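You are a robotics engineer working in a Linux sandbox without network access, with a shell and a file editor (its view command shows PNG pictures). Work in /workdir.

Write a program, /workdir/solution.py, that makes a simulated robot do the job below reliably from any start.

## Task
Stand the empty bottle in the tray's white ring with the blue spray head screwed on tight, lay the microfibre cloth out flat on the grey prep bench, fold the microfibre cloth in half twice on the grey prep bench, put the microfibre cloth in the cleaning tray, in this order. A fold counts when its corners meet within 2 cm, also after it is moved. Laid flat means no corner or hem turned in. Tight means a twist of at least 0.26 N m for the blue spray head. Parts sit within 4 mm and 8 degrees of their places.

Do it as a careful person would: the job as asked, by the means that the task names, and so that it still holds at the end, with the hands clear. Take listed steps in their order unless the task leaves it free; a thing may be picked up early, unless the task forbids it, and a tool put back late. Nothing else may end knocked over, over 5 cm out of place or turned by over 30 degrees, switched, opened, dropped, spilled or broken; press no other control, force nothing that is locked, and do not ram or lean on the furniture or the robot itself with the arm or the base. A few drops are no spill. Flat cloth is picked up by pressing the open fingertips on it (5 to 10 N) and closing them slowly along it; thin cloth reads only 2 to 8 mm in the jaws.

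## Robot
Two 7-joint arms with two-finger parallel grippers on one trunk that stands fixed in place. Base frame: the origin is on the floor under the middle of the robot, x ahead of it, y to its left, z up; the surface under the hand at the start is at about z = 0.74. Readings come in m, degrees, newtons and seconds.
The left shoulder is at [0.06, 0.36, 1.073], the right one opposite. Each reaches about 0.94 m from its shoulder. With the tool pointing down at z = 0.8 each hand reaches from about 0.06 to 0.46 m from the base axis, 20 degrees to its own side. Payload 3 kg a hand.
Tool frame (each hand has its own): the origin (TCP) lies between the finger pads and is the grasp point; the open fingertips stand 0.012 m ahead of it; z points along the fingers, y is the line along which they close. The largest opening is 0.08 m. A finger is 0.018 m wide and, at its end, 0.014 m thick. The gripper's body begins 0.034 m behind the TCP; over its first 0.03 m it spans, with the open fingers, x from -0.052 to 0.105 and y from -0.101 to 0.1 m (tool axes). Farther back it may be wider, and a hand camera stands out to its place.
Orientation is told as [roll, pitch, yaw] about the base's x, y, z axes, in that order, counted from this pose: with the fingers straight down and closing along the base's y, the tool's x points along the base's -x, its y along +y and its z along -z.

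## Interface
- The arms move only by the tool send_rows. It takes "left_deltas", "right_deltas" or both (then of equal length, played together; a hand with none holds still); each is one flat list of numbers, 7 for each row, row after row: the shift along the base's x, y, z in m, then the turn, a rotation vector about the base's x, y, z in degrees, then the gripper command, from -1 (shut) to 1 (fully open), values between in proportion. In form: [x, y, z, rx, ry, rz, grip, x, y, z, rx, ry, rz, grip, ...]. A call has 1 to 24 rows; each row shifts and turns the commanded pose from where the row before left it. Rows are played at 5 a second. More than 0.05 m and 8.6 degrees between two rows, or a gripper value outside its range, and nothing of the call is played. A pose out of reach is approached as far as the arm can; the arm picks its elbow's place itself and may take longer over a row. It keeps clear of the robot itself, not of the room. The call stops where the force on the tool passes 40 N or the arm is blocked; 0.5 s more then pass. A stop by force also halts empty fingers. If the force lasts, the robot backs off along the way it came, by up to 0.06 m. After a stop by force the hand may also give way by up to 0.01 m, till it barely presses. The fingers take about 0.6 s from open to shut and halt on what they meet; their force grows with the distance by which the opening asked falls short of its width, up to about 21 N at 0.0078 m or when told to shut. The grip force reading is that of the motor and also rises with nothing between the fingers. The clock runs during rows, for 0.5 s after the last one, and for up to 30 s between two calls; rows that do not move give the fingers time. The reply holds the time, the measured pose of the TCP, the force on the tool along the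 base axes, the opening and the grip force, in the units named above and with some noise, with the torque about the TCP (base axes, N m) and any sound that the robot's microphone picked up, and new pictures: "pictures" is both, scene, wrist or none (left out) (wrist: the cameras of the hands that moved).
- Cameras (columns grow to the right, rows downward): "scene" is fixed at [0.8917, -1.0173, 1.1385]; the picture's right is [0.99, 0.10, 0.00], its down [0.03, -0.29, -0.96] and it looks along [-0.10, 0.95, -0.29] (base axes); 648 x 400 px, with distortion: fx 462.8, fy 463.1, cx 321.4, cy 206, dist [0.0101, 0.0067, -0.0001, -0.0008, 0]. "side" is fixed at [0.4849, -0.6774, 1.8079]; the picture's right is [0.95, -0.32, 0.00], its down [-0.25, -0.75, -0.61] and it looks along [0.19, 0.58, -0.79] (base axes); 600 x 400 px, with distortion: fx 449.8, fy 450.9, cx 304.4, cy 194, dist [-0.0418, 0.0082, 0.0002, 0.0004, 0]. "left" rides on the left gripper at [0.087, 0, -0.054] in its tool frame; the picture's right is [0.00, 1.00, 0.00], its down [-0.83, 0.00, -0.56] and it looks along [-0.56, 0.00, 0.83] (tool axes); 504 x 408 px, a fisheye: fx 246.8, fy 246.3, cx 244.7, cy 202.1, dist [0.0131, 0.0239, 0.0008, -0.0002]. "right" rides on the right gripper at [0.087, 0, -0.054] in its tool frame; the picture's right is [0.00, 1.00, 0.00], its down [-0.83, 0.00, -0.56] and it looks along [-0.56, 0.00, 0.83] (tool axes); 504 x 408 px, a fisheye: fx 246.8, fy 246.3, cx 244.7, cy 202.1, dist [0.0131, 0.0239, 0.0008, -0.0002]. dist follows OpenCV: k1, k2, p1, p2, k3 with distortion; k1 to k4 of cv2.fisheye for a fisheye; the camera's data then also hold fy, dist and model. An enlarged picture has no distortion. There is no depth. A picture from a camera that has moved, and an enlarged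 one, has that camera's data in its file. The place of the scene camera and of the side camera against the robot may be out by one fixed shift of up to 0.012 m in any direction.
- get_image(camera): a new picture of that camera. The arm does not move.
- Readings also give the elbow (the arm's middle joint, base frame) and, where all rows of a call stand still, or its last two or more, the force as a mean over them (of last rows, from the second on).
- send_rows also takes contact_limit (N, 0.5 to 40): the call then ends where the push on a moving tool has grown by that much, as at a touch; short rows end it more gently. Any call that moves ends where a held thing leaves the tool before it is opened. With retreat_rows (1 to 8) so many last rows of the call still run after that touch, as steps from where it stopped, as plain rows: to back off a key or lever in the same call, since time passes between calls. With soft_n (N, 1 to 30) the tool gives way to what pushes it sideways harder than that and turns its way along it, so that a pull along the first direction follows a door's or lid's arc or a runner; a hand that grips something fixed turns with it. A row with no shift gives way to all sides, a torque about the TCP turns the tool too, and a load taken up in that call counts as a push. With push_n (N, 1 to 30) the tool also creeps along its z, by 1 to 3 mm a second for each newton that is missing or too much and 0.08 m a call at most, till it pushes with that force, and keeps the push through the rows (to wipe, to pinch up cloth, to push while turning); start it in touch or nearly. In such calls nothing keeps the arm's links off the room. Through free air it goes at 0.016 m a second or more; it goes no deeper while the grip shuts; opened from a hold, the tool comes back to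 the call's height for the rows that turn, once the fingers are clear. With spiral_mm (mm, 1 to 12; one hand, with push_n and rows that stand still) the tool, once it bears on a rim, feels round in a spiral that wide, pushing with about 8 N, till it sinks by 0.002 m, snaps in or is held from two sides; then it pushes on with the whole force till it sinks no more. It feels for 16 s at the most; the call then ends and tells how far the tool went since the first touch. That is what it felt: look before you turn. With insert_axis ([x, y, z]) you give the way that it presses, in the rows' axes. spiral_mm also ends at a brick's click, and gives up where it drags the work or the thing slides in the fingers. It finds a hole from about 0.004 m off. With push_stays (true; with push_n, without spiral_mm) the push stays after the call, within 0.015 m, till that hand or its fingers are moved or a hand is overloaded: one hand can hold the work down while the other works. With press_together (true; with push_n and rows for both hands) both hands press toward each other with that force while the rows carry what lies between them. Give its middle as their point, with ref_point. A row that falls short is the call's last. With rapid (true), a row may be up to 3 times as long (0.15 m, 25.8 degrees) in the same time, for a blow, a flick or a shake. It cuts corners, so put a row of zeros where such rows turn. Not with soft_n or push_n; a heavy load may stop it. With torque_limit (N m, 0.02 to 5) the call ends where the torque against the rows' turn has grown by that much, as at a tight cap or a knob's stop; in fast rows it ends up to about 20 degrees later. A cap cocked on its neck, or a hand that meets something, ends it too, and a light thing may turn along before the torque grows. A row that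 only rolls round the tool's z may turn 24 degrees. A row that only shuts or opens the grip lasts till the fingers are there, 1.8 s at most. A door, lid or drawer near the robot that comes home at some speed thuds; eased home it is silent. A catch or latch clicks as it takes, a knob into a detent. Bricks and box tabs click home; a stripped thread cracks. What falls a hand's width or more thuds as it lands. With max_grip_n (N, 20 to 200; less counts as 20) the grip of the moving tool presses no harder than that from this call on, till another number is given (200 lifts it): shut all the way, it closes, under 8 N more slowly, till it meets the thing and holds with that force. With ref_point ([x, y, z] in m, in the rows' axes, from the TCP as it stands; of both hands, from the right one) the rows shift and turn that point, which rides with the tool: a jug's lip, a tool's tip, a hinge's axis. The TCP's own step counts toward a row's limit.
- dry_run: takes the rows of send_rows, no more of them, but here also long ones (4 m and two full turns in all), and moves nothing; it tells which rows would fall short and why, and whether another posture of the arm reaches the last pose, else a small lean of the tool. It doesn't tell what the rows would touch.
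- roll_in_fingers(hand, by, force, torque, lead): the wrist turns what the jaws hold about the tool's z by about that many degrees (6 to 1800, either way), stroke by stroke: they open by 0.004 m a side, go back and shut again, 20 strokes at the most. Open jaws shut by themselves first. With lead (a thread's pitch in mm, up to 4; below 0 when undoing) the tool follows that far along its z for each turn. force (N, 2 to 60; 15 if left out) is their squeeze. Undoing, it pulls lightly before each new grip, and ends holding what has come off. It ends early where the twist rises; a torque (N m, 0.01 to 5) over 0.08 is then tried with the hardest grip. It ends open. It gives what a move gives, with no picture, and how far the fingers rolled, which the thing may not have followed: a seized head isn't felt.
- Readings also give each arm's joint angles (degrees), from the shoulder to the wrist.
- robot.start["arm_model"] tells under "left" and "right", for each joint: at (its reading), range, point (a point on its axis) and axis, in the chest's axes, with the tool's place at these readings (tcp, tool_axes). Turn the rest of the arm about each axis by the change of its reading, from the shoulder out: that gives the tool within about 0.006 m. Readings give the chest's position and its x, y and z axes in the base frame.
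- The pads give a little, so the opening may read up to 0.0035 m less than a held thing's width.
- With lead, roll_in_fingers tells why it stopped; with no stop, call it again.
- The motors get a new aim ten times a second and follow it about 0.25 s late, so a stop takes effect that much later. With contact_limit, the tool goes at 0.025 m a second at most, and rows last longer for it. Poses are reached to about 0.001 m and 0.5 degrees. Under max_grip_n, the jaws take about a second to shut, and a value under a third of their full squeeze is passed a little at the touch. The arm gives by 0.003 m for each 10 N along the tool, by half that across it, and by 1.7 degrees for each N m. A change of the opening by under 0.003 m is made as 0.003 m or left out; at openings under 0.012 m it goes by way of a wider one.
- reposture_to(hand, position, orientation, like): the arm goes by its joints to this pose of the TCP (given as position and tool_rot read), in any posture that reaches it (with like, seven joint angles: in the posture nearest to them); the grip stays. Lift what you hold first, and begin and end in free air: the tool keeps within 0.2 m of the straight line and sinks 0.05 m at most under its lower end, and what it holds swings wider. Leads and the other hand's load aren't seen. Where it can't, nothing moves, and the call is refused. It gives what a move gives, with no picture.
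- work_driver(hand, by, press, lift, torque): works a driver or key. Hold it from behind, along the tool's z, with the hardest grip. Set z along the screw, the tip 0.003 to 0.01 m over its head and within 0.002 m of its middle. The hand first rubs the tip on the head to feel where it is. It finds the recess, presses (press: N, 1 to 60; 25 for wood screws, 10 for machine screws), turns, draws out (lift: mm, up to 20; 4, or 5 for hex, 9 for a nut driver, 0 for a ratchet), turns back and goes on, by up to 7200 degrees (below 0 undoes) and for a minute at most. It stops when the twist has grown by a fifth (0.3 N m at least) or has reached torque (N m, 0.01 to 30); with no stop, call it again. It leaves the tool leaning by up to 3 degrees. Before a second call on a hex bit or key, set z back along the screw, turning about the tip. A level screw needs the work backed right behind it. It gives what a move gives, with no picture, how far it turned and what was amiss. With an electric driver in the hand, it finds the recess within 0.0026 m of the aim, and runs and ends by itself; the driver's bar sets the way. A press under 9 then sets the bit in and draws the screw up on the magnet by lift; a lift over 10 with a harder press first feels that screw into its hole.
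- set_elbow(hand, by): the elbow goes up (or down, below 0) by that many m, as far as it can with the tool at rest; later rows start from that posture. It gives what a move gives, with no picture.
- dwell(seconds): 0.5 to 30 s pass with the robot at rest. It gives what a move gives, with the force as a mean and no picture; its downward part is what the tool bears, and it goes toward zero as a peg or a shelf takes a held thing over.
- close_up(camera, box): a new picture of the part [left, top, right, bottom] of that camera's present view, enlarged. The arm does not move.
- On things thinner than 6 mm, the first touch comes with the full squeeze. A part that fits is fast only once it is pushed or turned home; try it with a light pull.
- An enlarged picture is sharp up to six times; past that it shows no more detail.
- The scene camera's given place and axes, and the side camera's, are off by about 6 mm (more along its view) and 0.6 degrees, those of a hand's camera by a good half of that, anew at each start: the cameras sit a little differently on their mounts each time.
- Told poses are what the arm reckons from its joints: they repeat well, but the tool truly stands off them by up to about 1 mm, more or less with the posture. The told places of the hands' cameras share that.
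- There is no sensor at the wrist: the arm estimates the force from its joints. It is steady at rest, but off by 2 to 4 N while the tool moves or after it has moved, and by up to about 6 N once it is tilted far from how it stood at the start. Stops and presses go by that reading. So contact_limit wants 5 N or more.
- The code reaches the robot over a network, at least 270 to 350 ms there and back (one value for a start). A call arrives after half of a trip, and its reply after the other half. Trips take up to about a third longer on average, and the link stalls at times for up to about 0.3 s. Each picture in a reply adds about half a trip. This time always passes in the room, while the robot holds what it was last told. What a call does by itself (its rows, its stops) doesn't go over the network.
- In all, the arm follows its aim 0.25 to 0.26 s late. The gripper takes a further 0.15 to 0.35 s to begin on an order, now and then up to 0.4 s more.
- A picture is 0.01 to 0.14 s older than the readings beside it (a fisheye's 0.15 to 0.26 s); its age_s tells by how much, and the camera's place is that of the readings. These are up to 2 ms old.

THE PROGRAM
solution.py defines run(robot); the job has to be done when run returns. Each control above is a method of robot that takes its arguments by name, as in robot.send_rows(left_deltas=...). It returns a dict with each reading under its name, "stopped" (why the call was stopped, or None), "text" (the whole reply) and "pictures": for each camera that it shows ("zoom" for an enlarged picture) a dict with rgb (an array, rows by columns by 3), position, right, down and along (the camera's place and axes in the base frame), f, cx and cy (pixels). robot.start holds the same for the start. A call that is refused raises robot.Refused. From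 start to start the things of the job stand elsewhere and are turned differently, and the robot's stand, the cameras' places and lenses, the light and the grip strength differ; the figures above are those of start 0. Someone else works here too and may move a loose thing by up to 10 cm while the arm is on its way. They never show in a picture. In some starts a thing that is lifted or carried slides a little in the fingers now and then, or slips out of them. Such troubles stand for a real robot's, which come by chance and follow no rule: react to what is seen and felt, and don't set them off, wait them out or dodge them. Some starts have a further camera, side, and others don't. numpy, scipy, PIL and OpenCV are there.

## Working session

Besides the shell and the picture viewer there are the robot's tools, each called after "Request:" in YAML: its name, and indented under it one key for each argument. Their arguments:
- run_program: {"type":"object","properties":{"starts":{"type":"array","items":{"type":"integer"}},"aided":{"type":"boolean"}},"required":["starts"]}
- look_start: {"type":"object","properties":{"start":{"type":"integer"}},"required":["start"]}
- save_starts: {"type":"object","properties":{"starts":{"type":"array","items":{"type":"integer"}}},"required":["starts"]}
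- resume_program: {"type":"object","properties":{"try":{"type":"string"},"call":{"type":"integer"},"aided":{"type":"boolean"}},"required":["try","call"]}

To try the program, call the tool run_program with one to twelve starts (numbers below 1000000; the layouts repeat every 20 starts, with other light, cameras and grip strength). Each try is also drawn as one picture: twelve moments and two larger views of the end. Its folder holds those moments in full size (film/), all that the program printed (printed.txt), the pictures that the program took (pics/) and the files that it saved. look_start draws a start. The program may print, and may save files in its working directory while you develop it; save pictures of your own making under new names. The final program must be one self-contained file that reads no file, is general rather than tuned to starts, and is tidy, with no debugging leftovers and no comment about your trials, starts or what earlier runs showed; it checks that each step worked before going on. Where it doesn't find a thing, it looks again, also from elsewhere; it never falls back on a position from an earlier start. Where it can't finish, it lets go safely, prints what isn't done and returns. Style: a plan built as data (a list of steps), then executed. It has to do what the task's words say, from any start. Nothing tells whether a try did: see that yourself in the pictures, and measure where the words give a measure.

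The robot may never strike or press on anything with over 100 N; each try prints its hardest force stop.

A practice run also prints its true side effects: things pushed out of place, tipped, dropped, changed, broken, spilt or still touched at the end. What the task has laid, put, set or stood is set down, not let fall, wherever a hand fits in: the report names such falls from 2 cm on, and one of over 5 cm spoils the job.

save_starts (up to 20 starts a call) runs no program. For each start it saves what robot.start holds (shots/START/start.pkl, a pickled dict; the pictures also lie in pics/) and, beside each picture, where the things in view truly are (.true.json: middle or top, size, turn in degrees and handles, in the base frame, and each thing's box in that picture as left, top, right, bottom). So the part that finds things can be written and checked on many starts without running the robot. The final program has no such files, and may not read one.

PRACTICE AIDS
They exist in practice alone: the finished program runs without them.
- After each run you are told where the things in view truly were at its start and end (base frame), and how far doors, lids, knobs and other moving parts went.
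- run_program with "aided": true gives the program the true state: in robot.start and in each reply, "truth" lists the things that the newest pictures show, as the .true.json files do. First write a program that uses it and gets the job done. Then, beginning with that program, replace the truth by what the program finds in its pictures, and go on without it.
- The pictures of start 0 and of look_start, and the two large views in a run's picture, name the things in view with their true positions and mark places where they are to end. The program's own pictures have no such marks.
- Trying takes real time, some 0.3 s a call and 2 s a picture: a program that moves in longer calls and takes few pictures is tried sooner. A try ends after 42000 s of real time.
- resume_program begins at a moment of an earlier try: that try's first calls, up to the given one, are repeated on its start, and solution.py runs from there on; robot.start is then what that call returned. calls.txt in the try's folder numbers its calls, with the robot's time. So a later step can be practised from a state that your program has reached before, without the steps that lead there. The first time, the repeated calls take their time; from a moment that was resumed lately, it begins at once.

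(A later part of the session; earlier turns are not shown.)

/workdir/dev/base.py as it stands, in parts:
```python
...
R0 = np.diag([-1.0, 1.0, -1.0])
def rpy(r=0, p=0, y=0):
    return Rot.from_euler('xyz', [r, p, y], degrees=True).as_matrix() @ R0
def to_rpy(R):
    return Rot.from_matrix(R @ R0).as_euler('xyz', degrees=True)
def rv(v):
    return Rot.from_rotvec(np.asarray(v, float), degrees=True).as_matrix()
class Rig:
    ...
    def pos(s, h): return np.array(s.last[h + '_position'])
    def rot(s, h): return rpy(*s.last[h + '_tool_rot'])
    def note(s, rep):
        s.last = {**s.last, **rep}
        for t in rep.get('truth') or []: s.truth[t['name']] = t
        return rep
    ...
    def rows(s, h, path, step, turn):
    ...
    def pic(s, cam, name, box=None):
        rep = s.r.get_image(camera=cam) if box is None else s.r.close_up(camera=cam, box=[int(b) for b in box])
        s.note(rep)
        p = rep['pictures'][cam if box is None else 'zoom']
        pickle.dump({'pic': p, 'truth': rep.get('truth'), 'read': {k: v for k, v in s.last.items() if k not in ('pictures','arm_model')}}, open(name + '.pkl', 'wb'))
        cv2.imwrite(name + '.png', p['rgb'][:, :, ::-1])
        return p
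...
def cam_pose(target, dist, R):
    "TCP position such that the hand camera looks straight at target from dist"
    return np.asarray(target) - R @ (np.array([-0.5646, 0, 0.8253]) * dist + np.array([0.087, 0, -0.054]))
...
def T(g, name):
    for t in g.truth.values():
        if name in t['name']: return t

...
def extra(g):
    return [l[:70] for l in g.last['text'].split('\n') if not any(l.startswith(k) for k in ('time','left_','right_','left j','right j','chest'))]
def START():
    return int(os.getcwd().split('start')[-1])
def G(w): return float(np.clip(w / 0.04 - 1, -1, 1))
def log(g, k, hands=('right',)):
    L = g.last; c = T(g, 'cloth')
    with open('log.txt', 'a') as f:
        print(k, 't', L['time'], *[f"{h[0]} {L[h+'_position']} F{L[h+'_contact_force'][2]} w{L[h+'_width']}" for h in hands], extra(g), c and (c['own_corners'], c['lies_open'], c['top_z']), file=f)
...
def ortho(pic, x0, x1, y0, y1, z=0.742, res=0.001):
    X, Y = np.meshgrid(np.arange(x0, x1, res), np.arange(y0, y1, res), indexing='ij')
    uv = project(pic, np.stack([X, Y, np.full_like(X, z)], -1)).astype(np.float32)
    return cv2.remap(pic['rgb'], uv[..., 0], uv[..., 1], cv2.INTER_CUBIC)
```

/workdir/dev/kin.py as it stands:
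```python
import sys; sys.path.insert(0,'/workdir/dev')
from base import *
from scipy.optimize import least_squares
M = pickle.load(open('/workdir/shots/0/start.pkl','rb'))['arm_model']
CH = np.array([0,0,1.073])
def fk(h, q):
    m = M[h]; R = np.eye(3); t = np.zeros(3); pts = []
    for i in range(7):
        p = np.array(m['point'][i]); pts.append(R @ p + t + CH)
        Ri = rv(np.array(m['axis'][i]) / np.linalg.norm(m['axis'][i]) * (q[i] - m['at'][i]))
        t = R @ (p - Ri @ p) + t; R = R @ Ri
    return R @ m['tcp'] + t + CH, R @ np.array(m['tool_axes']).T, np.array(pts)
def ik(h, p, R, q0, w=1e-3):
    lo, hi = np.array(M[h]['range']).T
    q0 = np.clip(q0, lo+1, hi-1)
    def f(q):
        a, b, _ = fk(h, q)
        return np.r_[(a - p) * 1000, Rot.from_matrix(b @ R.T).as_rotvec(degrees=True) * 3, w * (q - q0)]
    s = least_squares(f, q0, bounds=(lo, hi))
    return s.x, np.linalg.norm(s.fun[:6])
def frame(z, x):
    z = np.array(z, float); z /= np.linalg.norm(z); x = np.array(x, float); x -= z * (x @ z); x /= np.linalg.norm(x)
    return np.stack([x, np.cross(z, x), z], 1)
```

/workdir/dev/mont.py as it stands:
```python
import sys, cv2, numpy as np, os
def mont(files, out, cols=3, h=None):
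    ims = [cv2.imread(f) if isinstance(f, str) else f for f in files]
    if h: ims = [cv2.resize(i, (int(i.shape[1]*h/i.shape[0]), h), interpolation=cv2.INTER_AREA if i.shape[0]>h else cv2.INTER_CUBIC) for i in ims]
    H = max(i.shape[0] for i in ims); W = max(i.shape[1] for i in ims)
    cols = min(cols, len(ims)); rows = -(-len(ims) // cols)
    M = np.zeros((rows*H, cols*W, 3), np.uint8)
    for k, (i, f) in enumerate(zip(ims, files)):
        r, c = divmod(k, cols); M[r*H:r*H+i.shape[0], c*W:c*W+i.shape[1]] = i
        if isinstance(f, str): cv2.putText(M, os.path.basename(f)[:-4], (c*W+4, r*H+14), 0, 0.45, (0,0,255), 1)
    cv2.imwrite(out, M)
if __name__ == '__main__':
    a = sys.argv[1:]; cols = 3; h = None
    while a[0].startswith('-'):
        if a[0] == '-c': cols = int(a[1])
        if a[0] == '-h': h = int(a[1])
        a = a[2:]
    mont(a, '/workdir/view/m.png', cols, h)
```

Request:
run_program:
  starts: [4,5,6,8,10,12,13,14]
  aided: true

```text
start 4: the program crashed; ended at 8 s after 3 calls; force stops 0; side effects: none; picture: runs/010_start4/film.png
truly, at the start (base frame, m): empty spray bottle middle [0.633, 0.015, 0.822], turned -91.0 degrees; blue spray head middle [0.632, -0.105, 0.844], turned -104.0 degrees; microfibre cloth middle [0.429, -0.193, 0.761], its own corners [[0.386, -0.087, 0.747], [0.407, -0.23, 0.742], [0.387, -0.179, 0.804], [0.508, -0.093, 0.742]], 30% lying open; grey prep bench top [0.665, 0.15, 0.74], turned -90.0 degrees; kit tray top [0.443, 0.46, 0.744], turned -90.0 degrees; new spray trigger middle [0.637, -0.086, 0.902], turned to -0.0 degrees (shut 0.0, open 22.0); steel stand middle [0.631, -0.11, 0.816], turned -104.0 degrees; cleaning tray middle [0.475, 0.46, 0.753], turned -90.0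 degrees
truly, at the end (base frame, m): empty spray bottle middle [0.683, 0.2, 0.823], turned -80.0 degrees; blue spray head middle [0.632, -0.105, 0.844], turned -104.0 degrees; microfibre cloth middle [0.429, -0.193, 0.761], its own corners [[0.386, -0.087, 0.747], [0.407, -0.23, 0.742], [0.387, -0.179, 0.804], [0.508, -0.093, 0.742]], 30% lying open; grey prep bench top [0.665, 0.15, 0.74], turned -90.0 degrees; kit tray top [0.443, 0.46, 0.744], turned -90.0 degrees; cleaning tray middle [0.475, 0.46, 0.753], turned -90.0 degrees; new spray trigger middle [0.637, -0.086, 0.902], turned to -0.0 degrees (shut 0.0, open 22.0); steel stand middle [0.631, -0.11, 0.816], turned -104.0 degrees
truly, parts that move: new spray trigger turns from 0 (shut) to 22 (open) degrees: -0 at the start, -0 to -0 on the way, -0 at the end
Traceback (most recent call last):
  File "solution.py", line 13, in run
    g.go(right=[dict(p=[*q, 0.757], n=3), dict(n=1)], pictures='wrist'); keep(g, 'a'); log(g, 'pre')
    ~~~~^^^^^^^^^^^^^^^^^^^^^^^^^^^^^^^^^^^^^^^^^^^^^^^^^^^^^^^^^^^^^^^
  File "/workdir/dev/base.py", line 46, in go
    rep = s.note(s.r.send_rows(**{h + '_deltas': [float(x) for row in r[i:i + 24] for x in row] for h, r in rows.items()}, **kw))
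                 ~~~~~~~~~~~~~^^^^^^^^^^^^^^^^^^^^^^^^^^^^^^^^^^^^^^^^^^^^^^^^^^^^^^^^^^^^^^^^^^^^^^^^^^^^^^^^^^^^^^^^^^^^^^^^^^
Refused: row 1 steps farther than a row can; nothing moved

start 5: the program ran to its end; ended at 30 s after 9 calls; force stops 0; side effects: none; picture: runs/010_start5/film.png
truly, at the start (base frame, m): empty spray bottle middle [0.541, 0.063, 0.822], turned -113.0 degrees; blue spray head middle [0.586, -0.081, 0.844], turned -94.0 degrees; microfibre cloth middle [0.379, -0.143, 0.761], its own corners [[0.336, -0.037, 0.747], [0.357, -0.18, 0.742], [0.337, -0.129, 0.804], [0.458, -0.043, 0.742]], 30% lying open; grey prep bench top [0.615, 0.2, 0.74], turned -90.0 degrees; kit tray top [0.393, 0.51, 0.744], turned -90.0 degrees; new spray trigger middle [0.587, -0.062, 0.902], turned to -0.0 degrees (shut 0.0, open 22.0); steel stand middle [0.585, -0.087, 0.816], turned -94.0 degrees
truly, at the end (base frame, m): empty spray bottle middle [0.655, 0.56, 0.822], turned -116.0 degrees; blue spray head middle [0.586, -0.081, 0.844], turned -94.0 degrees; microfibre cloth middle [0.341, 0.184, 0.759], its own corners [[0.34, 0.282, 0.752], [0.344, 0.293, 0.742], [0.281, 0.075, 0.742], [0.35, 0.265, 0.746]], 30% lying open; grey prep bench top [0.615, 0.2, 0.74], turned -90.0 degrees; kit tray top [0.393, 0.51, 0.744], turned -90.0 degrees; new spray trigger middle [0.587, -0.062, 0.902], turned to -0.0 degrees (shut 0.0, open 22.0); cleaning tray middle [0.425, 0.51, 0.753], turned -90.0 degrees
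truly, parts that move: new spray trigger turns from 0 (shut) to 22 (open) degrees: -0 at the start, -0 to -0 on the way, -0 at the end

start 6: the program ran to its end; ended at 25 s after 8 calls; force stops 0; side effects: kit cloth is still touched; picture: runs/010_start6/film.png
truly, at the start (base frame, m): empty spray bottle middle [0.538, -0.001, 0.822], turned -89.0 degrees; blue spray head middle [0.59, -0.098, 0.844], turned -120.0 degrees; microfibre cloth middle [0.379, -0.193, 0.761], its own corners [[0.336, -0.087, 0.747], [0.357, -0.23, 0.742], [0.337, -0.179, 0.804], [0.458, -0.093, 0.742]], 30% lying open; grey prep bench top [0.615, 0.15, 0.74], turned -90.0 degrees; kit tray top [0.393, 0.46, 0.744], turned -90.0 degrees; new spray trigger middle [0.6, -0.081, 0.902], turned to -0.0 degrees (shut 0.0, open 22.0); steel stand middle [0.587, -0.103, 0.816], turned -120.0 degrees
truly, at the end (base frame, m): empty spray bottle middle [0.658, 0.5, 0.822], turned -72.0 degrees; blue spray head middle [0.59, -0.098, 0.844], turned -120.0 degrees; microfibre cloth middle [0.664, 0.129, 0.931], its own corners [[0.607, 0.144, 1.131], [0.623, 0.176, 0.835], [0.729, 0.11, 0.742], [0.666, 0.113, 0.904]], 18% lying open; grey prep bench top [0.615, 0.15, 0.74], turned -90.0 degrees; kit tray top [0.393, 0.46, 0.744], turned -90.0 degrees; new spray trigger middle [0.6, -0.081, 0.902], turned to -0.0 degrees (shut 0.0, open 22.0); cleaning tray middle [0.425, 0.46, 0.753], turned -90.0 degrees; steel stand middle [0.587, -0.103, 0.816], turned -120.0 degrees
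truly, parts that move: new spray trigger turns from 0 (shut) to 22 (open) degrees: -0 at the start, -0 to -0 on the way, -0 at the end

start 8: the program ran to its end; ended at 34 s after 9 calls; force stops 0; side effects: none; picture: runs/010_start8/film.png
truly, at the start (base frame, m): empty spray bottle middle [0.532, -0.016, 0.822], turned -99.0 degrees; blue spray head middle [0.542, -0.103, 0.844], turned -84.0 degrees; microfibre cloth middle [0.379, -0.193, 0.761], its own corners [[0.336, -0.087, 0.747], [0.357, -0.23, 0.742], [0.337, -0.179, 0.804], [0.458, -0.093, 0.742]], 30% lying open; grey prep bench top [0.615, 0.15, 0.74], turned -90.0 degrees; kit tray top [0.393, 0.46, 0.744], turned -90.0 degrees; new spray trigger middle [0.54, -0.084, 0.902], turned to -0.0 degrees (shut 0.0, open 22.0); steel stand middle [0.543, -0.109, 0.816], turned -84.0 degrees
truly, at the end (base frame, m): empty spray bottle middle [0.656, 0.511, 0.822], turned -99.0 degrees; blue spray head middle [0.542, -0.103, 0.844], turned -84.0 degrees; microfibre cloth middle [0.379, -0.189, 0.76], its own corners [[0.344, -0.082, 0.746], [0.357, -0.226, 0.742], [0.34, -0.171, 0.797], [0.46, -0.094, 0.742]], 30% lying open; grey prep bench top [0.615, 0.15, 0.74], turned -90.0 degrees; kit tray top [0.393, 0.46, 0.744], turned -90.0 degrees; steel stand middle [0.543, -0.109, 0.816], turned -84.0 degrees; new spray trigger middle [0.54, -0.084, 0.902], turned to -0.0 degrees (shut 0.0, open 22.0); cleaning tray middle [0.425, 0.46, 0.753], turned -90.0 degrees
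truly, parts that move: new spray trigger turns from 0 (shut) to 22 (open) degrees: -0 at the start, -0 to -0 on the way, -0 at the end

start 10: the program ran to its end; ended at 32 s after 9 calls; force stops 0; side effects: kit cloth is still touched; picture: runs/010_start10/film.png
truly, at the start (base frame, m): empty spray bottle middle [0.639, -0.02, 0.822], turned -97.0 degrees; blue spray head middle [0.578, -0.148, 0.844], turned -74.0 degrees; microfibre cloth middle [0.429, -0.243, 0.761], its own corners [[0.386, -0.137, 0.747], [0.407, -0.28, 0.742], [0.387, -0.229, 0.804], [0.508, -0.143, 0.742]], 30% lying open; grey prep bench top [0.665, 0.1, 0.74], turned -90.0 degrees; kit tray top [0.443, 0.41, 0.744], turned -90.0 degrees; new spray trigger middle [0.573, -0.129, 0.902], turned to -0.0 degrees (shut 0.0, open 22.0); steel stand middle [0.58, -0.154, 0.816], turned -74.0 degrees; cleaning tray middle [0.475, 0.41, 0.753], turned -90.0 degrees
truly, at the end (base frame, m): empty spray bottle middle [0.705, 0.462, 0.822], turned -97.0 degrees; blue spray head middle [0.578, -0.148, 0.844], turned -74.0 degrees; microfibre cloth middle [0.584, 0.096, 0.748], its own corners [[0.685, 0.107, 0.775], [0.513, -0.036, 0.749], [0.396, 0.18, 0.747], [0.547, 0.085, 0.745]], 54% lying open; grey prep bench top [0.665, 0.1, 0.74], turned -90.0 degrees; kit tray top [0.443, 0.41, 0.744], turned -90.0 degrees; steel stand middle [0.58, -0.154, 0.816], turned -74.0 degrees; new spray trigger middle [0.573, -0.129, 0.902], turned to -0.0 degrees (shut 0.0, open 22.0); cleaning tray middle [0.475, 0.41, 0.753], turned -90.0 degrees
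truly, parts that move: new spray trigger turns from 0 (shut) to 22 (open) degrees: -0 at the start, -0 to -0 on the way, -0 at the end

start 12: the program ran to its end; ended at 28 s after 9 calls; force stops 0; side effects: kit cloth is still touched; picture: runs/010_start12/film.png
truly, at the start (base frame, m): empty spray bottle middle [0.569, 0.06, 0.822], turned -91.0 degrees; blue spray head middle [0.586, -0.066, 0.844], turned -111.0 degrees; microfibre cloth middle [0.379, -0.143, 0.761], its own corners [[0.336, -0.037, 0.747], [0.357, -0.18, 0.742], [0.337, -0.129, 0.804], [0.458, -0.043, 0.742]], 30% lying open; grey prep bench top [0.615, 0.2, 0.74], turned -90.0 degrees; kit tray top [0.393, 0.51, 0.744], turned -90.0 degrees; new spray trigger middle [0.593, -0.049, 0.902], turned to -0.0 degrees (shut 0.0, open 22.0); steel stand middle [0.584, -0.072, 0.816], turned -111.0 degrees; cleaning tray middle [0.425, 0.51, 0.753], turned -90.0 degrees
truly, at the end (base frame, m): empty spray bottle middle [0.654, 0.56, 0.822], turned -85.0 degrees; blue spray head middle [0.586, -0.066, 0.844], turned -111.0 degrees; microfibre cloth middle [0.451, 0.217, 0.752], its own corners [[0.637, 0.196, 0.784], [0.346, 0.158, 0.791], [0.417, 0.251, 0.743], [0.445, 0.107, 0.742]], 45% lying open; grey prep bench top [0.615, 0.2, 0.74], turned -90.0 degrees; kit tray top [0.393, 0.51, 0.744], turned -90.0 degrees; steel stand middle [0.584, -0.072, 0.816], turned -111.0 degrees; new spray trigger middle [0.593, -0.049, 0.902], turned to -0.0 degrees (shut 0.0, open 22.0); cleaning tray middle [0.425, 0.51, 0.753], turned -90.0 degrees
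truly, parts that move: new spray trigger turns from 0 (shut) to 22 (open) degrees: -0 at the start, -0 to -0 on the way, -0 at the end

start 13: the program ran to its end; ended at 32 s after 9 calls; force stops 0; side effects: kit cloth is still touched; picture: runs/010_start13/film.png
truly, at the start (base frame, m): empty spray bottle middle [0.588, -0.02, 0.822], turned -98.0 degrees; blue spray head middle [0.588, -0.13, 0.844], turned -63.0 degrees; microfibre cloth middle [0.429, -0.243, 0.761], its own corners [[0.386, -0.137, 0.747], [0.407, -0.28, 0.742], [0.387, -0.229, 0.804], [0.508, -0.143, 0.742]], 30% lying open; grey prep bench top [0.665, 0.1, 0.74], turned -90.0 degrees; kit tray top [0.443, 0.41, 0.744], turned -90.0 degrees; new spray trigger middle [0.579, -0.113, 0.902], turned to -0.0 degrees (shut 0.0, open 22.0); steel stand middle [0.591, -0.136, 0.816], turned -63.0 degrees; cleaning tray middle [0.475, 0.41, 0.753], turned -90.0 degrees
truly, at the end (base frame, m): empty spray bottle middle [0.705, 0.453, 0.822], turned -100.0 degrees; blue spray head middle [0.588, -0.13, 0.844], turned -63.0 degrees; microfibre cloth middle [0.576, 0.086, 0.751], its own corners [[0.71, 0.098, 0.791], [0.459, 0.136, 0.742], [0.449, -0.02, 0.746], [0.552, 0.148, 0.752]], 41% lying open; grey prep bench top [0.665, 0.1, 0.74], turned -90.0 degrees; kit tray top [0.443, 0.41, 0.744], turned -90.0 degrees; steel stand middle [0.591, -0.136, 0.816], turned -63.0 degrees; new spray trigger middle [0.579, -0.113, 0.902], turned to -0.0 degrees (shut 0.0, open 22.0); cleaning tray middle [0.475, 0.41, 0.753], turned -90.0 degrees
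truly, parts that move: new spray trigger turns from 0 (shut) to 22 (open) degrees: -0 at the start, -0 to -0 on the way, -0 at the end

start 14: the program ran to its end; ended at 30 s after 9 calls; force stops 0; side effects: kit cloth is still touched; picture: runs/010_start14/film.png
truly, at the start (base frame, m): empty spray bottle middle [0.549, 0.023, 0.822], turned -85.0 degrees; blue spray head middle [0.577, -0.067, 0.844], turned -94.0 degrees; microfibre cloth middle [0.379, -0.193, 0.761], its own corners [[0.336, -0.087, 0.747], [0.357, -0.23, 0.742], [0.337, -0.179, 0.804], [0.458, -0.093, 0.742]], 30% lying open; grey prep bench top [0.615, 0.15, 0.74], turned -90.0 degrees; kit tray top [0.393, 0.46, 0.744], turned -90.0 degrees; new spray trigger middle [0.578, -0.048, 0.902], turned to -0.0 degrees (shut 0.0, open 22.0); cleaning tray middle [0.425, 0.46, 0.753], turned -90.0 degrees; steel stand middle [0.577, -0.073, 0.816], turned -94.0 degrees
truly, at the end (base frame, m): empty spray bottle middle [0.655, 0.511, 0.822], turned -79.0 degrees; blue spray head middle [0.577, -0.067, 0.844], turned -94.0 degrees; microfibre cloth middle [0.479, 0.149, 0.749], its own corners [[0.679, 0.15, 0.766], [0.378, 0.121, 0.767], [0.417, 0.14, 0.742], [0.448, 0.145, 0.745]], 54% lying open; grey prep bench top [0.615, 0.15, 0.74], turned -90.0 degrees; kit tray top [0.393, 0.46, 0.744], turned -90.0 degrees; steel stand middle [0.577, -0.073, 0.816], turned -94.0 degrees; new spray trigger middle [0.578, -0.048, 0.902], turned to -0.0 degrees (shut 0.0, open 22.0); cleaning tray middle [0.425, 0.46, 0.753], turned -90.0 degrees
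truly, parts that move: new spray trigger turns from 0 (shut) to 22 (open) degrees: -0 at the start, -0 to -0 on the way, -0 at the end
```

```bash
cd /workdir/runs; for s in 4 5 6 8 10 12 13 14; do echo $s; sed -n 2,3p 010_start$s/log.txt | cut -c1-230; done; python3 ../dev/mont.py -c 8 -h 250 $(for n in b_right cz_left e; do for s in 4 5 6 8 10 12 13 14; do echo 010_start$s/$n.png; done; done)
```

```text
4
5
pinched t 14.3 r [0.3368, -0.0516, 0.755] F6.5 w0.0024 [] ([[0.334, -0.051, 0.751], [0.356, -0.179, 0.742], [0.342, -0.117, 0.782], [0.461, -0.045, 0.742]], 0.3, 0.817)
hang t 18.3 r [0.3996, 0.1192, 1.1285] F-1.1 w0.0022 [] ([[0.398, 0.12, 1.124], [0.37, 0.208, 0.812], [0.441, 0.017, 0.742], [0.36, 0.193, 0.909]], 0.21, 1.124)
6
pinched t 16.7 r [0.3366, -0.1088, 0.7544] F4.3 w0.0041 [] ([[0.337, -0.089, 0.764], [0.357, -0.23, 0.742], [0.34, -0.179, 0.805], [0.459, -0.094, 0.742]], 0.27, 0.818)
hang t 21.1 r [0.4, 0.0693, 1.1281] F-1.1 w0.0041 [] ([[0.401, 0.089, 1.138], [0.369, 0.09, 0.841], [0.433, -0.008, 0.742], [0.395, 0.009, 0.914]], 0.18, 1.138)
8
pinched t 19.3 r [0.3383, -0.1219, 0.7552] F6.0 w0.0 [] ([[0.337, -0.103, 0.741], [0.357, -0.226, 0.742], [0.343, -0.167, 0.781], [0.46, -0.094, 0.742]], 0.28, 0.819)
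hang t 23.4 r [0.3993, 0.0696, 1.1284] F0.1 w0.0 [] ([[0.344, -0.082, 0.746], [0.357, -0.226, 0.742], [0.34, -0.171, 0.797], [0.46, -0.094, 0.742]], 0.3, 0.819)
10
pinched t 15.7 r [0.3873, -0.1665, 0.7549] F6.0 w0.0034 [] ([[0.39, -0.138, 0.753], [0.407, -0.28, 0.742], [0.389, -0.229, 0.806], [0.508, -0.144, 0.742]], 0.28, 0.82)
hang t 22.3 r [0.4495, 0.0189, 1.1282] F-1.2 w0.0034 [] ([[0.45, 0.049, 1.127], [0.406, 0.002, 0.841], [0.5, -0.052, 0.752], [0.44, -0.04, 0.911]], 0.19, 1.127)
12
pinched t 15.3 r [0.3368, -0.0521, 0.755] F5.6 w0.0022 [] ([[0.334, -0.052, 0.753], [0.356, -0.178, 0.742], [0.342, -0.117, 0.782], [0.462, -0.045, 0.742]], 0.3, 0.817)
hang t 19.3 r [0.3993, 0.12, 1.1273] F-1.3 w0.0022 [] ([[0.396, 0.12, 1.126], [0.389, 0.19, 0.807], [0.447, 0.02, 0.742], [0.357, 0.164, 0.908]], 0.2, 1.126)
13
pinched t 18.4 r [0.3862, -0.1588, 0.7524] F5.9 w0.0034 [] ([[0.385, -0.151, 0.766], [0.407, -0.28, 0.742], [0.388, -0.23, 0.805], [0.508, -0.144, 0.742]], 0.28, 0.819)
hang t 22.6 r [0.4503, 0.0199, 1.1282] F-1.3 w0.0034 [] ([[0.449, 0.028, 1.141], [0.506, 0.034, 0.835], [0.37, -0.044, 0.742], [0.45, 0.018, 0.905]], 0.21, 1.141)
14
pinched t 16.5 r [0.3365, -0.0967, 0.7546] F5.9 w0.0019 [] ([[0.337, -0.097, 0.745], [0.356, -0.23, 0.742], [0.345, -0.169, 0.783], [0.459, -0.094, 0.742]], 0.31, 0.819)
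hang t 20.7 r [0.3991, 0.0691, 1.1278] F-2.2 w0.0019 [] ([[0.4, 0.069, 1.119], [0.455, 0.103, 0.811], [0.33, -0.001, 0.742], [0.389, 0.1, 0.882]], 0.19, 1.119)sed: can't read 010_start4/log.txt: No such file or directory
[ WARN:0@0.010] global loadsave.cpp:275 findDecoder imread_('010_start4/b_right.png'): can't open/read file: check file path/integrity
[ WARN:0@0.043] global loadsave.cpp:275 findDecoder imread_('010_start4/cz_left.png'): can't open/read file: check file path/integrity
[ WARN:0@0.084] global loadsave.cpp:275 findDecoder imread_('010_start4/e.png'): can't open/read file: check file path/integrity
Traceback (most recent call last):
  File "/workdir/runs/../dev/mont.py", line 18, in <module>
    mont(a, '/workdir/view/m.png', cols, h)
    ~~~~^^^^^^^^^^^^^^^^^^^^^^^^^^^^^^^^^^^
  File "/workdir/runs/../dev/mont.py", line 4, in mont
    if h: ims = [cv2.resize(i, (int(i.shape[1]*h/i.shape[0]), h), interpolation=cv2.INTER_AREA if i.shape[0]>h else cv2.INTER_CUBIC) for i in ims]
                                    ^^^^^^^
AttributeError: 'NoneType' object has no attribute 'shape'
```

View /workdir/view/m.png

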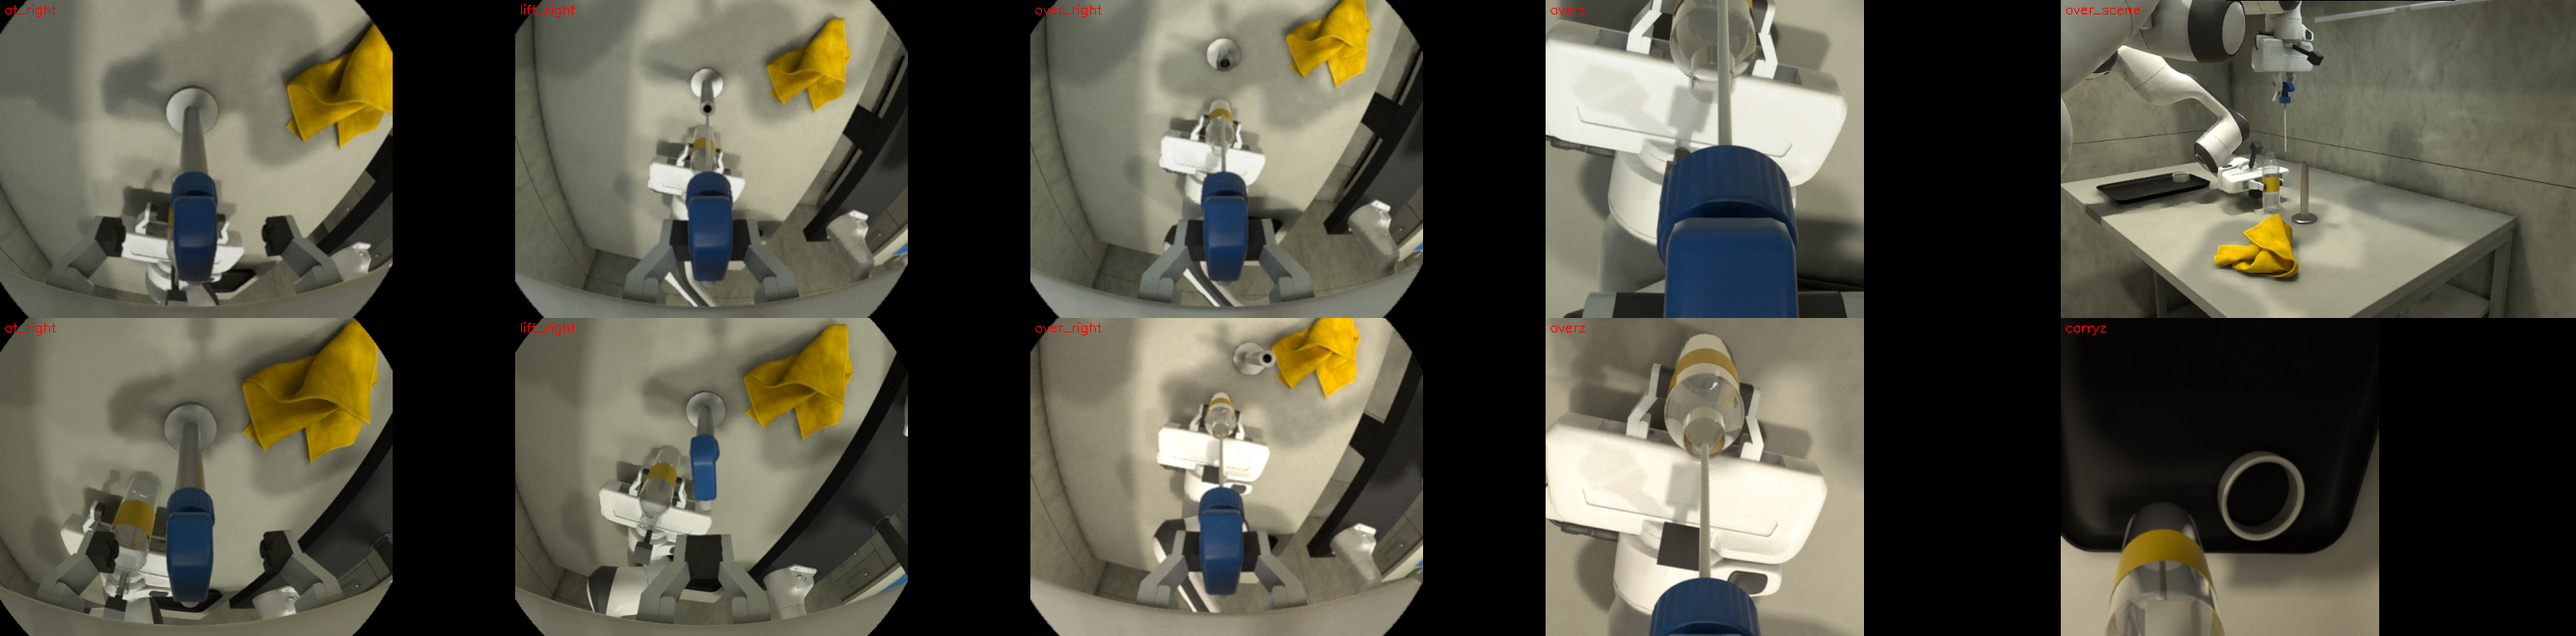

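```bash
cd /workdir/runs; python3 ../dev/mont.py -c 7 -h 240 $(for n in b_right cz_left e; do for s in 5 6 8 10 12 13 14; do echo 010_start$s/$n.png; done; done); cat 010_start4/calls.txt; for s in 5 6 10 12; do tail -1 010_start$s/log.txt | cut -c1-160; done; cat 010_start6/calls.txt
```

```text
1 4.3 s send_rows
2 6.9 s send_rows
laid t 29.5 r [0.1075, -0.218, 1.3103] F0.1 w0.0401 ['right hand out of reach, approached as far as the arm can: row 14 (row'] ([[0.34, 0.282, 0.752], [0.344, 0
laid t 24.9 r [0.6282, 0.1379, 1.1226] F-4.1 w0.0038 ['right hand out of reach, approached as far as the arm can: row 7 (row ', 'the right wrist leant on someth
laid t 31.1 r [0.7161, 0.0988, 0.7777] F-0.3 w0.0034 ['right hand out of reach, approached as far as the arm can: row 3 (row '] ([[0.685, 0.106, 0.774], [0.512,
laid t 27.7 r [0.6371, 0.1993, 0.7858] F-0.4 w0.0022 ['right hand out of reach, approached as far as the arm can: row 2 (row '] ([[0.637, 0.196, 0.784], [0.346,
1 4.2 s send_rows
2 9.8 s send_rows
3 11.5 s send_rows
4 16.7 s send_rows
5 17.1 s get_image
6 21.1 s send_rows
7 21.9 s close_up
8 24.9 s send_rows
```

View /workdir/view/m.png

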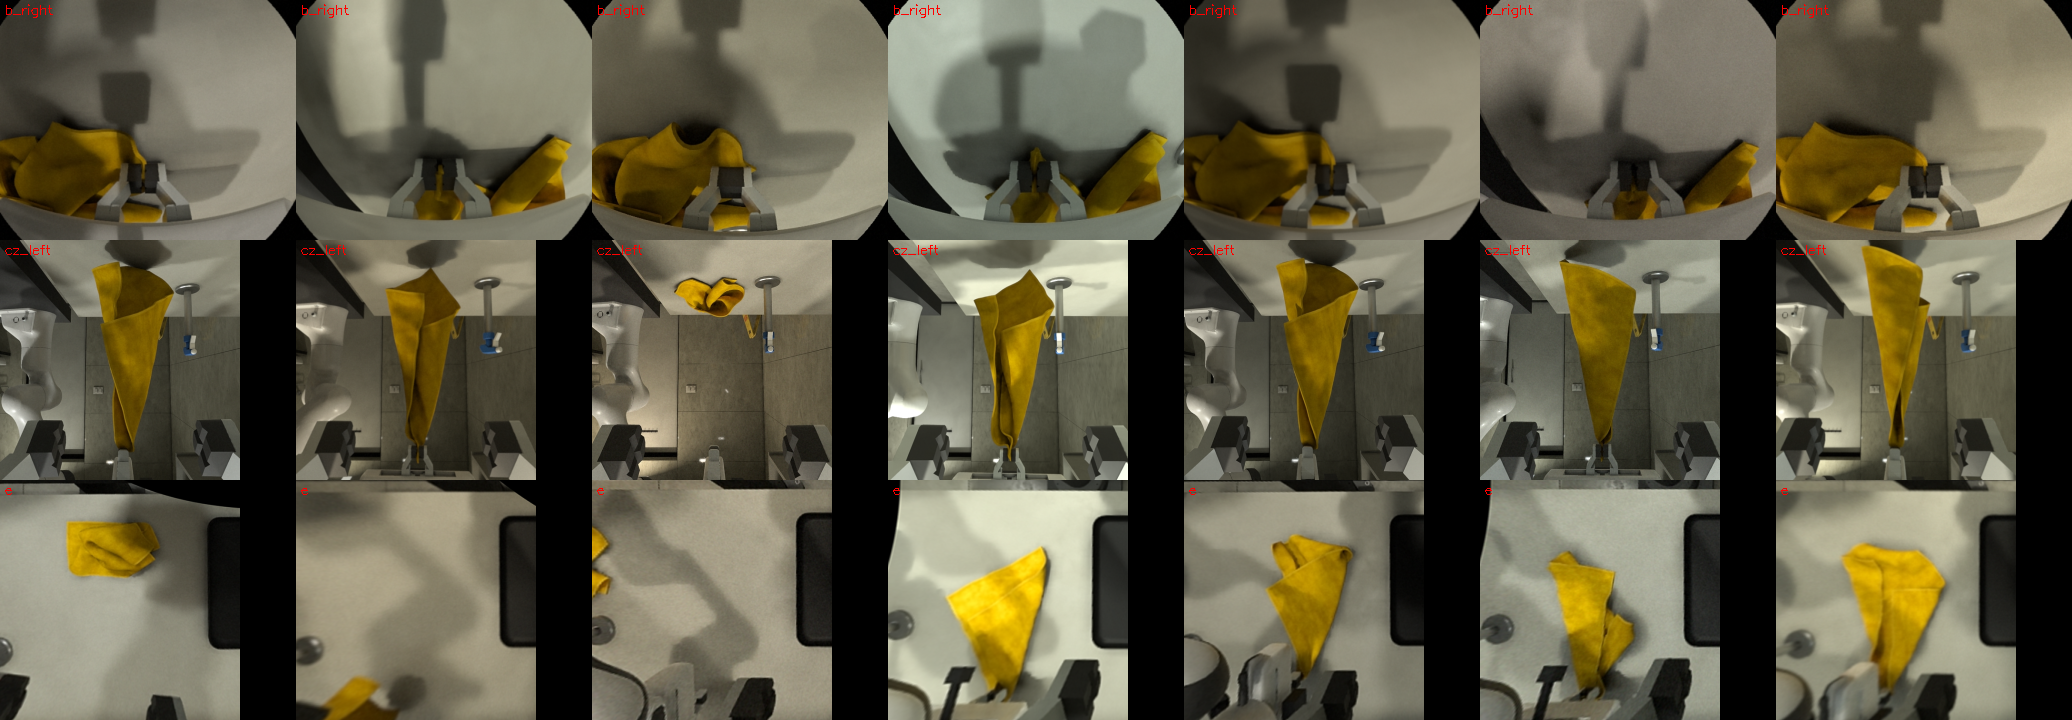

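```bash
cd /workdir/runs; for s in 5 6 13; do python3 - <<EOF
import pickle
for n in ['c_left','d_left']:
    r=pickle.load(open('010_start$s/'+n+'.pkl','rb'))['read']
    print($s,n,r['right_position'],r['right_tool_rot'],r['right_joint angles'],r['left_joint angles'],[l for l in r['text'].split('\n') if not l.startswith(('left_','right_','chest','time','left j','right j'))])
EOF
done
python3 - <<'EOF'
import sys; sys.path.insert(0,'/workdir/dev')
from kin import *
np.set_printoptions(precision=3, suppress=True)
# radial reach, tool down, measured from the shoulder
for z in (0.755,0.85,0.95,1.05,1.1,1.15,1.2):
    out=[]
    for tilt in (0,20,40):
        best=0
        for r in np.arange(0.6,0.98,0.01):
            q,e=ik('right',np.array([0.06+r,-0.36,z]),rpy(0,-tilt,0),[0,30,0,70,0,70,0],w=1e-4)
            if e<0.5 and q[3]>28: best=r
        out.append(round(best,2))
    print(z,out)
EOF
```

```text
5 c_left [0.3996, 0.1192, 1.1285] [0.0, -0.1, -0.1] [23.8, 5.8, 32.3, 103.8, -3.3, 71.3, 57.1] [-30.3, -14.4, -3.8, 145.6, 38.9, 83.6, -140.4] []
5 d_left [0.1075, -0.218, 1.3103] [0.1, 0.0, -81.9] [163.6, 80.0, -163.8, 126.3, 21.4, 131.1, 82.9] [-22.4, -26.4, 33.4, 144.0, 23.1, 69.6, -20.4] ['right hand out of reach, approached as far as the arm can: row 14 (row 14: joint 1, 3 at its end (1 is at the shoulder); short by 0.104 m and 0.0 degrees)']
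6 c_left [0.4, 0.0693, 1.1281] [0.4, 0.0, -88.2] [-45.2, -41.2, 78.0, 110.0, 40.4, 82.3, 110.9] [-18.3, -19.2, -8.9, 150.7, 41.5, 78.9, -136.0] []
6 d_left [0.6282, 0.1379, 1.1226] [-1.0, 0.1, -12.8] [-125.8, -57.6, 134.6, 28.4, 37.0, 101.8, 46.7] [-30.4, -25.5, 13.5, 142.1, 16.6, 72.0, -53.4] ['right hand out of reach, approached as far as the arm can: row 7 (row 7: the arm is stretched; short by 0.014 m and 4.0 degrees)', 'the right wrist leant on something, up to 28 N', 'stops so far: 1', 'stopped in row 8 (right hand): the arm was blocked; the commanded pose is now the measured one']
13 c_left [0.4503, 0.0199, 1.1282] [-0.2, -0.2, -88.2] [-49.2, -32.8, 79.1, 111.1, 32.8, 78.3, 108.5] [-25.4, -14.7, 8.0, 146.7, 50.8, 75.9, -133.9] []
13 d_left [0.7162, 0.0997, 0.7779] [0.1, 0.0, 2.1] [-135.5, -87.6, 137.4, 23.4, 44.4, 75.2, 26.3] [-48.6, -17.7, 33.9, 127.6, 4.2, 86.4, -18.6] ['right hand out of reach, approached as far as the arm can: row 3 (row 3: the arm is stretched; short by 0.014 m and 0.0 degrees)']
0.755 [np.float64(0.79), np.float64(0.85), np.float64(0.88)]
0.85 [np.float64(0.8), np.float64(0.87), np.float64(0.9)]
0.95 [np.float64(0.8), np.float64(0.87), np.float64(0.91)]
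1.05 [np.float64(0.78), np.float64(0.85), np.float64(0.91)]
1.1 [np.float64(0.76), np.float64(0.84), np.float64(0.9)]
1.15 [np.float64(0.74), np.float64(0.83), np.float64(0.89)]
1.2 [np.float64(0.72), np.float64(0.81), np.float64(0.88)]
```

```bash
cd /workdir && cat > dev/rig2.py <<'EOF'
from base import *
SH = {'left': np.array([0.06, 0.36]), 'right': np.array([0.06, -0.36])}
class Stop(Exception): pass
class Rig2(Rig):
    def __init__(s, robot):
        super().__init__(robot); s.cmd = {}
    def base(s, h): return s.cmd.get(h) or (s.pos(h), s.rot(h))
    def mv(s, step=0.045, turn=12.0, quiet=False, **kw):
        paths = {h: (p if isinstance(p, list) else [p]) for h in ('left', 'right') if (p := kw.pop(h, None)) is not None}
        cur = {h: (*s.base(h), s.grip[h]) for h in paths}; rows = {h: [] for h in paths}
        for i in range(max(map(len, paths.values()))):
            seg = {}; n = 1
            for h, path in paths.items():
                w = path[i] if i < len(path) else {}
                p, R, g = cur[h]
                p1 = p if w.get('p') is None else np.array(w['p'], float); R1 = R if w.get('R') is None else w['R']; g1 = G(w['w']) if 'w' in w else g
                v = Rot.from_matrix(R1 @ R.T).as_rotvec(degrees=True)
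                n = max(n, w.get('n', 1), int(np.ceil(max(np.linalg.norm(p1 - p) / w.get('step', step), np.linalg.norm(v) / turn))))
                seg[h] = (p1 - p, v, g, g1, w.get('ramp')); cur[h] = (p1, R1, g1)
            for h, (d, v, g, g1, ramp) in seg.items():
                rows[h] += [[*(d / n), *(v / n), g + (g1 - g) * (k + 1) / n if ramp else g1] for k in range(n)]
        big = any(np.linalg.norm(r[:3]) > 0.0499 or np.linalg.norm(r[3:6]) > 8.55 for rr in rows.values() for r in rr)
        if big: kw['rapid'] = True
        N = len(next(iter(rows.values()))); pics = kw.pop('pictures', None)
        for i in range(0, N, 24):
            if pics and i + 24 >= N: kw['pictures'] = pics
            rep = s.note(s.r.send_rows(**{h + '_deltas': [float(x) for row in r[i:i + 24] for x in row] for h, r in rows.items()}, **kw))
            for h, r in rows.items(): s.grip[h] = r[i:i + 24][-1][6]
            if extra(s):
                with open('log.txt', 'a') as f: print('   !!', s.last['time'], s.last['stopped'], [l[:200] for l in s.last['text'].split('\n') if 'reach' in l or 'leant' in l or 'sound' in l], file=f)
            if rep['stopped'] or 'out of reach' in rep['text']:
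                for h in paths: s.cmd.pop(h, None)
                if quiet: return rep
                raise Stop(str(extra(s)))
        for h in paths:
            if 'push_n' in kw: s.cmd.pop(h, None)
            else: s.cmd[h] = cur[h][:2]
        return rep
def carry(h, p, yaw, **kw):
    p = np.array(p, float); d = p[:2] - SH[h]; r = np.linalg.norm(d); d /= r
    rmax = np.sqrt(0.69**2 - (p[2] + 0.21 - 1.073)**2) + 0.085
    t = np.degrees(np.arcsin(np.clip((max(r - rmax, 0) - max(0.34 - r, 0)) / 0.17, -0.55, 0.55)))
    return dict(p=p, R=rv(np.array([d[1], -d[0], 0]) * t) @ rpy(0, 0, yaw), **kw)
def best_yaw(h, p, axis_deg):
    "yaw that closes along axis_deg, with the last joint near its middle"
    d = np.asarray(p[:2]) - SH[h]; mid = np.degrees(np.arctan2(d[1], d[0])) + (45 if h == 'right' else -45)
    return mid + (axis_deg + 90 - mid + 90) % 180 - 90
def ang(d): return np.degrees(np.arctan2(d[1], d[0]))
def unit(d): d = np.asarray(d, float); return d / np.linalg.norm(d)
def corners(g): return np.array(T(g, 'cloth')['own_corners'])
def nip(g, w=0.044, ins=0.013, z=0.757, high=0.83, **hands):
    "hands: name -> (tip xy, outward direction)"
    P = {}
    for h, (tip, out) in hands.items():
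        q = np.asarray(tip[:2]) - unit(out) * ins; R = rpy(0, 0, best_yaw(h, q, ang(out)))
        P[h] = [dict(p=[*q, high], R=R, w=w), dict(p=[*q, z + 0.012], step=0.03), dict(p=[*q, z]), dict(n=1)]
    g.mv(**P)
    g.mv(**{h: [dict(n=2), dict(w=0, n=5, ramp=True), dict(n=2)] for h in hands}, push_n=6)
def look(g, h, at, name, yaw=0, dist=0.36, other=None):
    R = rpy(0, 0, yaw) @ R0 @ rv([0, 25, 0]) @ R0
    g.mv(**{h: [dict(p=cam_pose([*at, 0.74], dist, R), R=R, w=0.08, step=0.07), dict(n=1)]}, **(other or {}), turn=20)
    p = g.pic(h, name); bx, by, _ = T(g, 'bench')['top']
    cv2.imwrite(name + '_o.png', ortho(p, at[0] - 0.25, at[0] + 0.25, at[1] - 0.25, at[1] + 0.25)[:, :, ::-1]); log(g, name, ('left', 'right'))
def park_bottle(g):
    b = np.array(T(g,'bottle')['centre']); bx, by, _ = T(g,'bench')['top']; R = rpy(0,0,-80); x = bx + 0.01
    g.mv(left=[dict(p=[b[0], b[1], 0.98], R=R, w=0.05, step=0.07), dict(n=1), dict(p=[b[0], b[1], 0.897], n=3), dict(n=1), dict(w=0)], right=dict(p=[0.42, -0.33, 1.0]), turn=20)
    g.mv(left=[dict(p=[b[0], b[1]+0.02, 0.902], n=2), dict(p=[x, by+0.14, 0.902]), dict(p=[x, by+0.355, 0.902]), dict(p=[x, by+0.355, 0.897], n=2), dict(w=0.06, n=3), dict(p=[x, by+0.355, 1.0], n=3)], quiet=True)
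EOF
cat > solution.py <<'EOF'
import sys, os, time
sys.path.insert(0, '/workdir/dev')
from rig2 import *
def run(robot):
    g = Rig2(robot); S = START()
    bx, by, _ = T(g,'bench')['top']; x0 = bx - 0.395
    park_bottle(g)
    nip(g, right=(corners(g)[0], [-0.03, 1]), high=0.88); log(g, 'A')
    xl = max(x0 + 0.13, 0.38); ys = min(0.17, by + 0.08); q = g.pos('right')
    g.mv(right=[carry('right', [q[0], q[1], 0.80], 0, n=2), carry('right', [xl, q[1]+0.08, 1.0], 0), carry('right', [xl, ys, 1.17], 0), dict(n=2)], left=dict(p=[0.5, 0.5, 1.05], R=rpy(0,0,-30)), step=0.06)
    g.mv(right=[carry('right', [xl, ys-0.06, 1.13], 0, step=0.03), carry('right', [xl, ys-0.40, 0.82], 0), carry('right', [xl, ys-0.54, 0.775], 0)])
    look(g, 'left', [xl, ys-0.2], 'kite', yaw=-45)
    c = corners(g); nip(g, left=(c[2], unit(c[2,:2] - c[0,:2]))); log(g, 'C', ('left', 'right'))
    yl = best_yaw('left', g.pos('left'), ang(c[2,:2]-c[0,:2]))
    D = 0.385; yc = by - 0.04; xn = max(x0 + 0.09, 0.36)
    def both(x, z, y=yc, d=D, yaws=(-90, 90), **kw): return carry('left', [x, y + d/2, z], yaws[0], **kw), carry('right', [x, y - d/2, z], yaws[1], **kw)
    def two(*ws, **kw): g.mv(left=[w[0] for w in ws], right=[w[1] for w in ws], **kw)
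    ym = (g.pos('left')[1] + g.pos('right')[1]) / 2
    two(both(xl, 0.82, ym, 0.36, (yl, 0)), both(xl, 1.02, yc, D, (-45, 45)), both(xn + 0.30, 1.02), ({'n':2},{'n':2}), step=0.05)
    g.pic('scene', 'diag'); log(g, 'diag', ('left', 'right'))
    two(both(xn + 0.27, 0.93, step=0.03), both(xn + 0.12, 0.82, step=0.035), both(xn, 0.77, step=0.035))
    q = g.pos('left')
    g.mv(left=[dict(w=0.03, n=3), dict(p=q + [0, 0.02, 0.08])])
    look(g, 'left', [xn + 0.1, yc], 'tent', yaw=-60)
    c = corners(g); out = unit(c[3,:2]-c[0,:2]) + unit(c[3,:2]-c[2,:2])
    nip(g, left=(c[3], out)); log(g, 'D', ('left', 'right'))
    yc = by + 0.035; D = 0.225 + 0.005 * (S % 3); xa = max(x0 + 0.025, 0.35); xb = xa + 0.33
    pl, pr = g.pos('left'), g.pos('right')
    up = (dict(p=pl + [-0.02, -0.01, 0.06]), dict(p=pr + [0.02, 0.01, 0.05]))
    if S % 2:
        two(up, both(xa + 0.08, 1.0, yc - 0.08, 0.2), both(xa, 1.11, yc, D), both(xa - 0.06, 1.11, yc, D), ({'n':3},{'n':3}), step=0.05)
        g.pic('scene', 'hang'); log(g, 'hang', ('left', 'right'))
        two(both(xa - 0.04, 1.06, yc, D, step=0.03), both(xb - 0.09, 0.81, yc, D, step=0.04), both(xb - 0.015, 0.768, yc, D, step=0.03)); sg = 1
    else:
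        two(up, both(xa + 0.12, 1.0, yc - 0.08, 0.2), both(xb - 0.1, 1.11, yc, D), both(xb + 0.05, 1.10, yc, D), ({'n':3},{'n':3}), step=0.05)
        g.pic('scene', 'hang'); log(g, 'hang', ('left', 'right'))
        two(both(xb + 0.03, 1.06, yc, D, step=0.03), both(xa + 0.09, 0.81, yc, D, step=0.04), both(xa + 0.015, 0.768, yc, D, step=0.03)); sg = -1
    log(g, 'down', ('left', 'right'))
    g.mv(**{h: [dict(w=0.025, n=3), dict(p=g.pos(h) + [sg*0.01, 0, 0.03]), dict(p=g.pos(h) + [0, 0, 0.12])] for h in ('left', 'right')})
    look(g, 'left', [xa + 0.165, yc], 'flat', yaw=-60, other=dict(right=carry('right', [0.45, -0.25, 1.0], 45)))
EOF
python3 -c "
import sys; sys.path.insert(0,'dev')
from rig2 import *
print(to_rpy(rpy(0,0,-45) @ R0 @ rv([0,25,0]) @ R0), rpy(0,25,-45).round(2), (rpy(0,0,-45) @ R0 @ rv([0,25,0]) @ R0).round(2))
print(carry('right',[0.9,-0.36,0.8],0)['R'][:,2], best_yaw('right',[0.4,0],90), best_yaw('right',[0.4,0],0), best_yaw('left',[0.4,0.1],0), best_yaw('left',[0.4,0.1],90))"
```

```text
[ 3.18055468e-15  2.50000000e+01 -4.50000000e+01] [[-0.64  0.71 -0.3 ]
 [ 0.64  0.71  0.3 ]
 [ 0.42  0.   -0.91]] [[-0.64  0.71 -0.3 ]
 [ 0.64  0.71  0.3 ]
 [ 0.42  0.   -0.91]]
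[ 0.39930651  0.         -0.91681749] 180.0 90.0 -90.0 0.0
```

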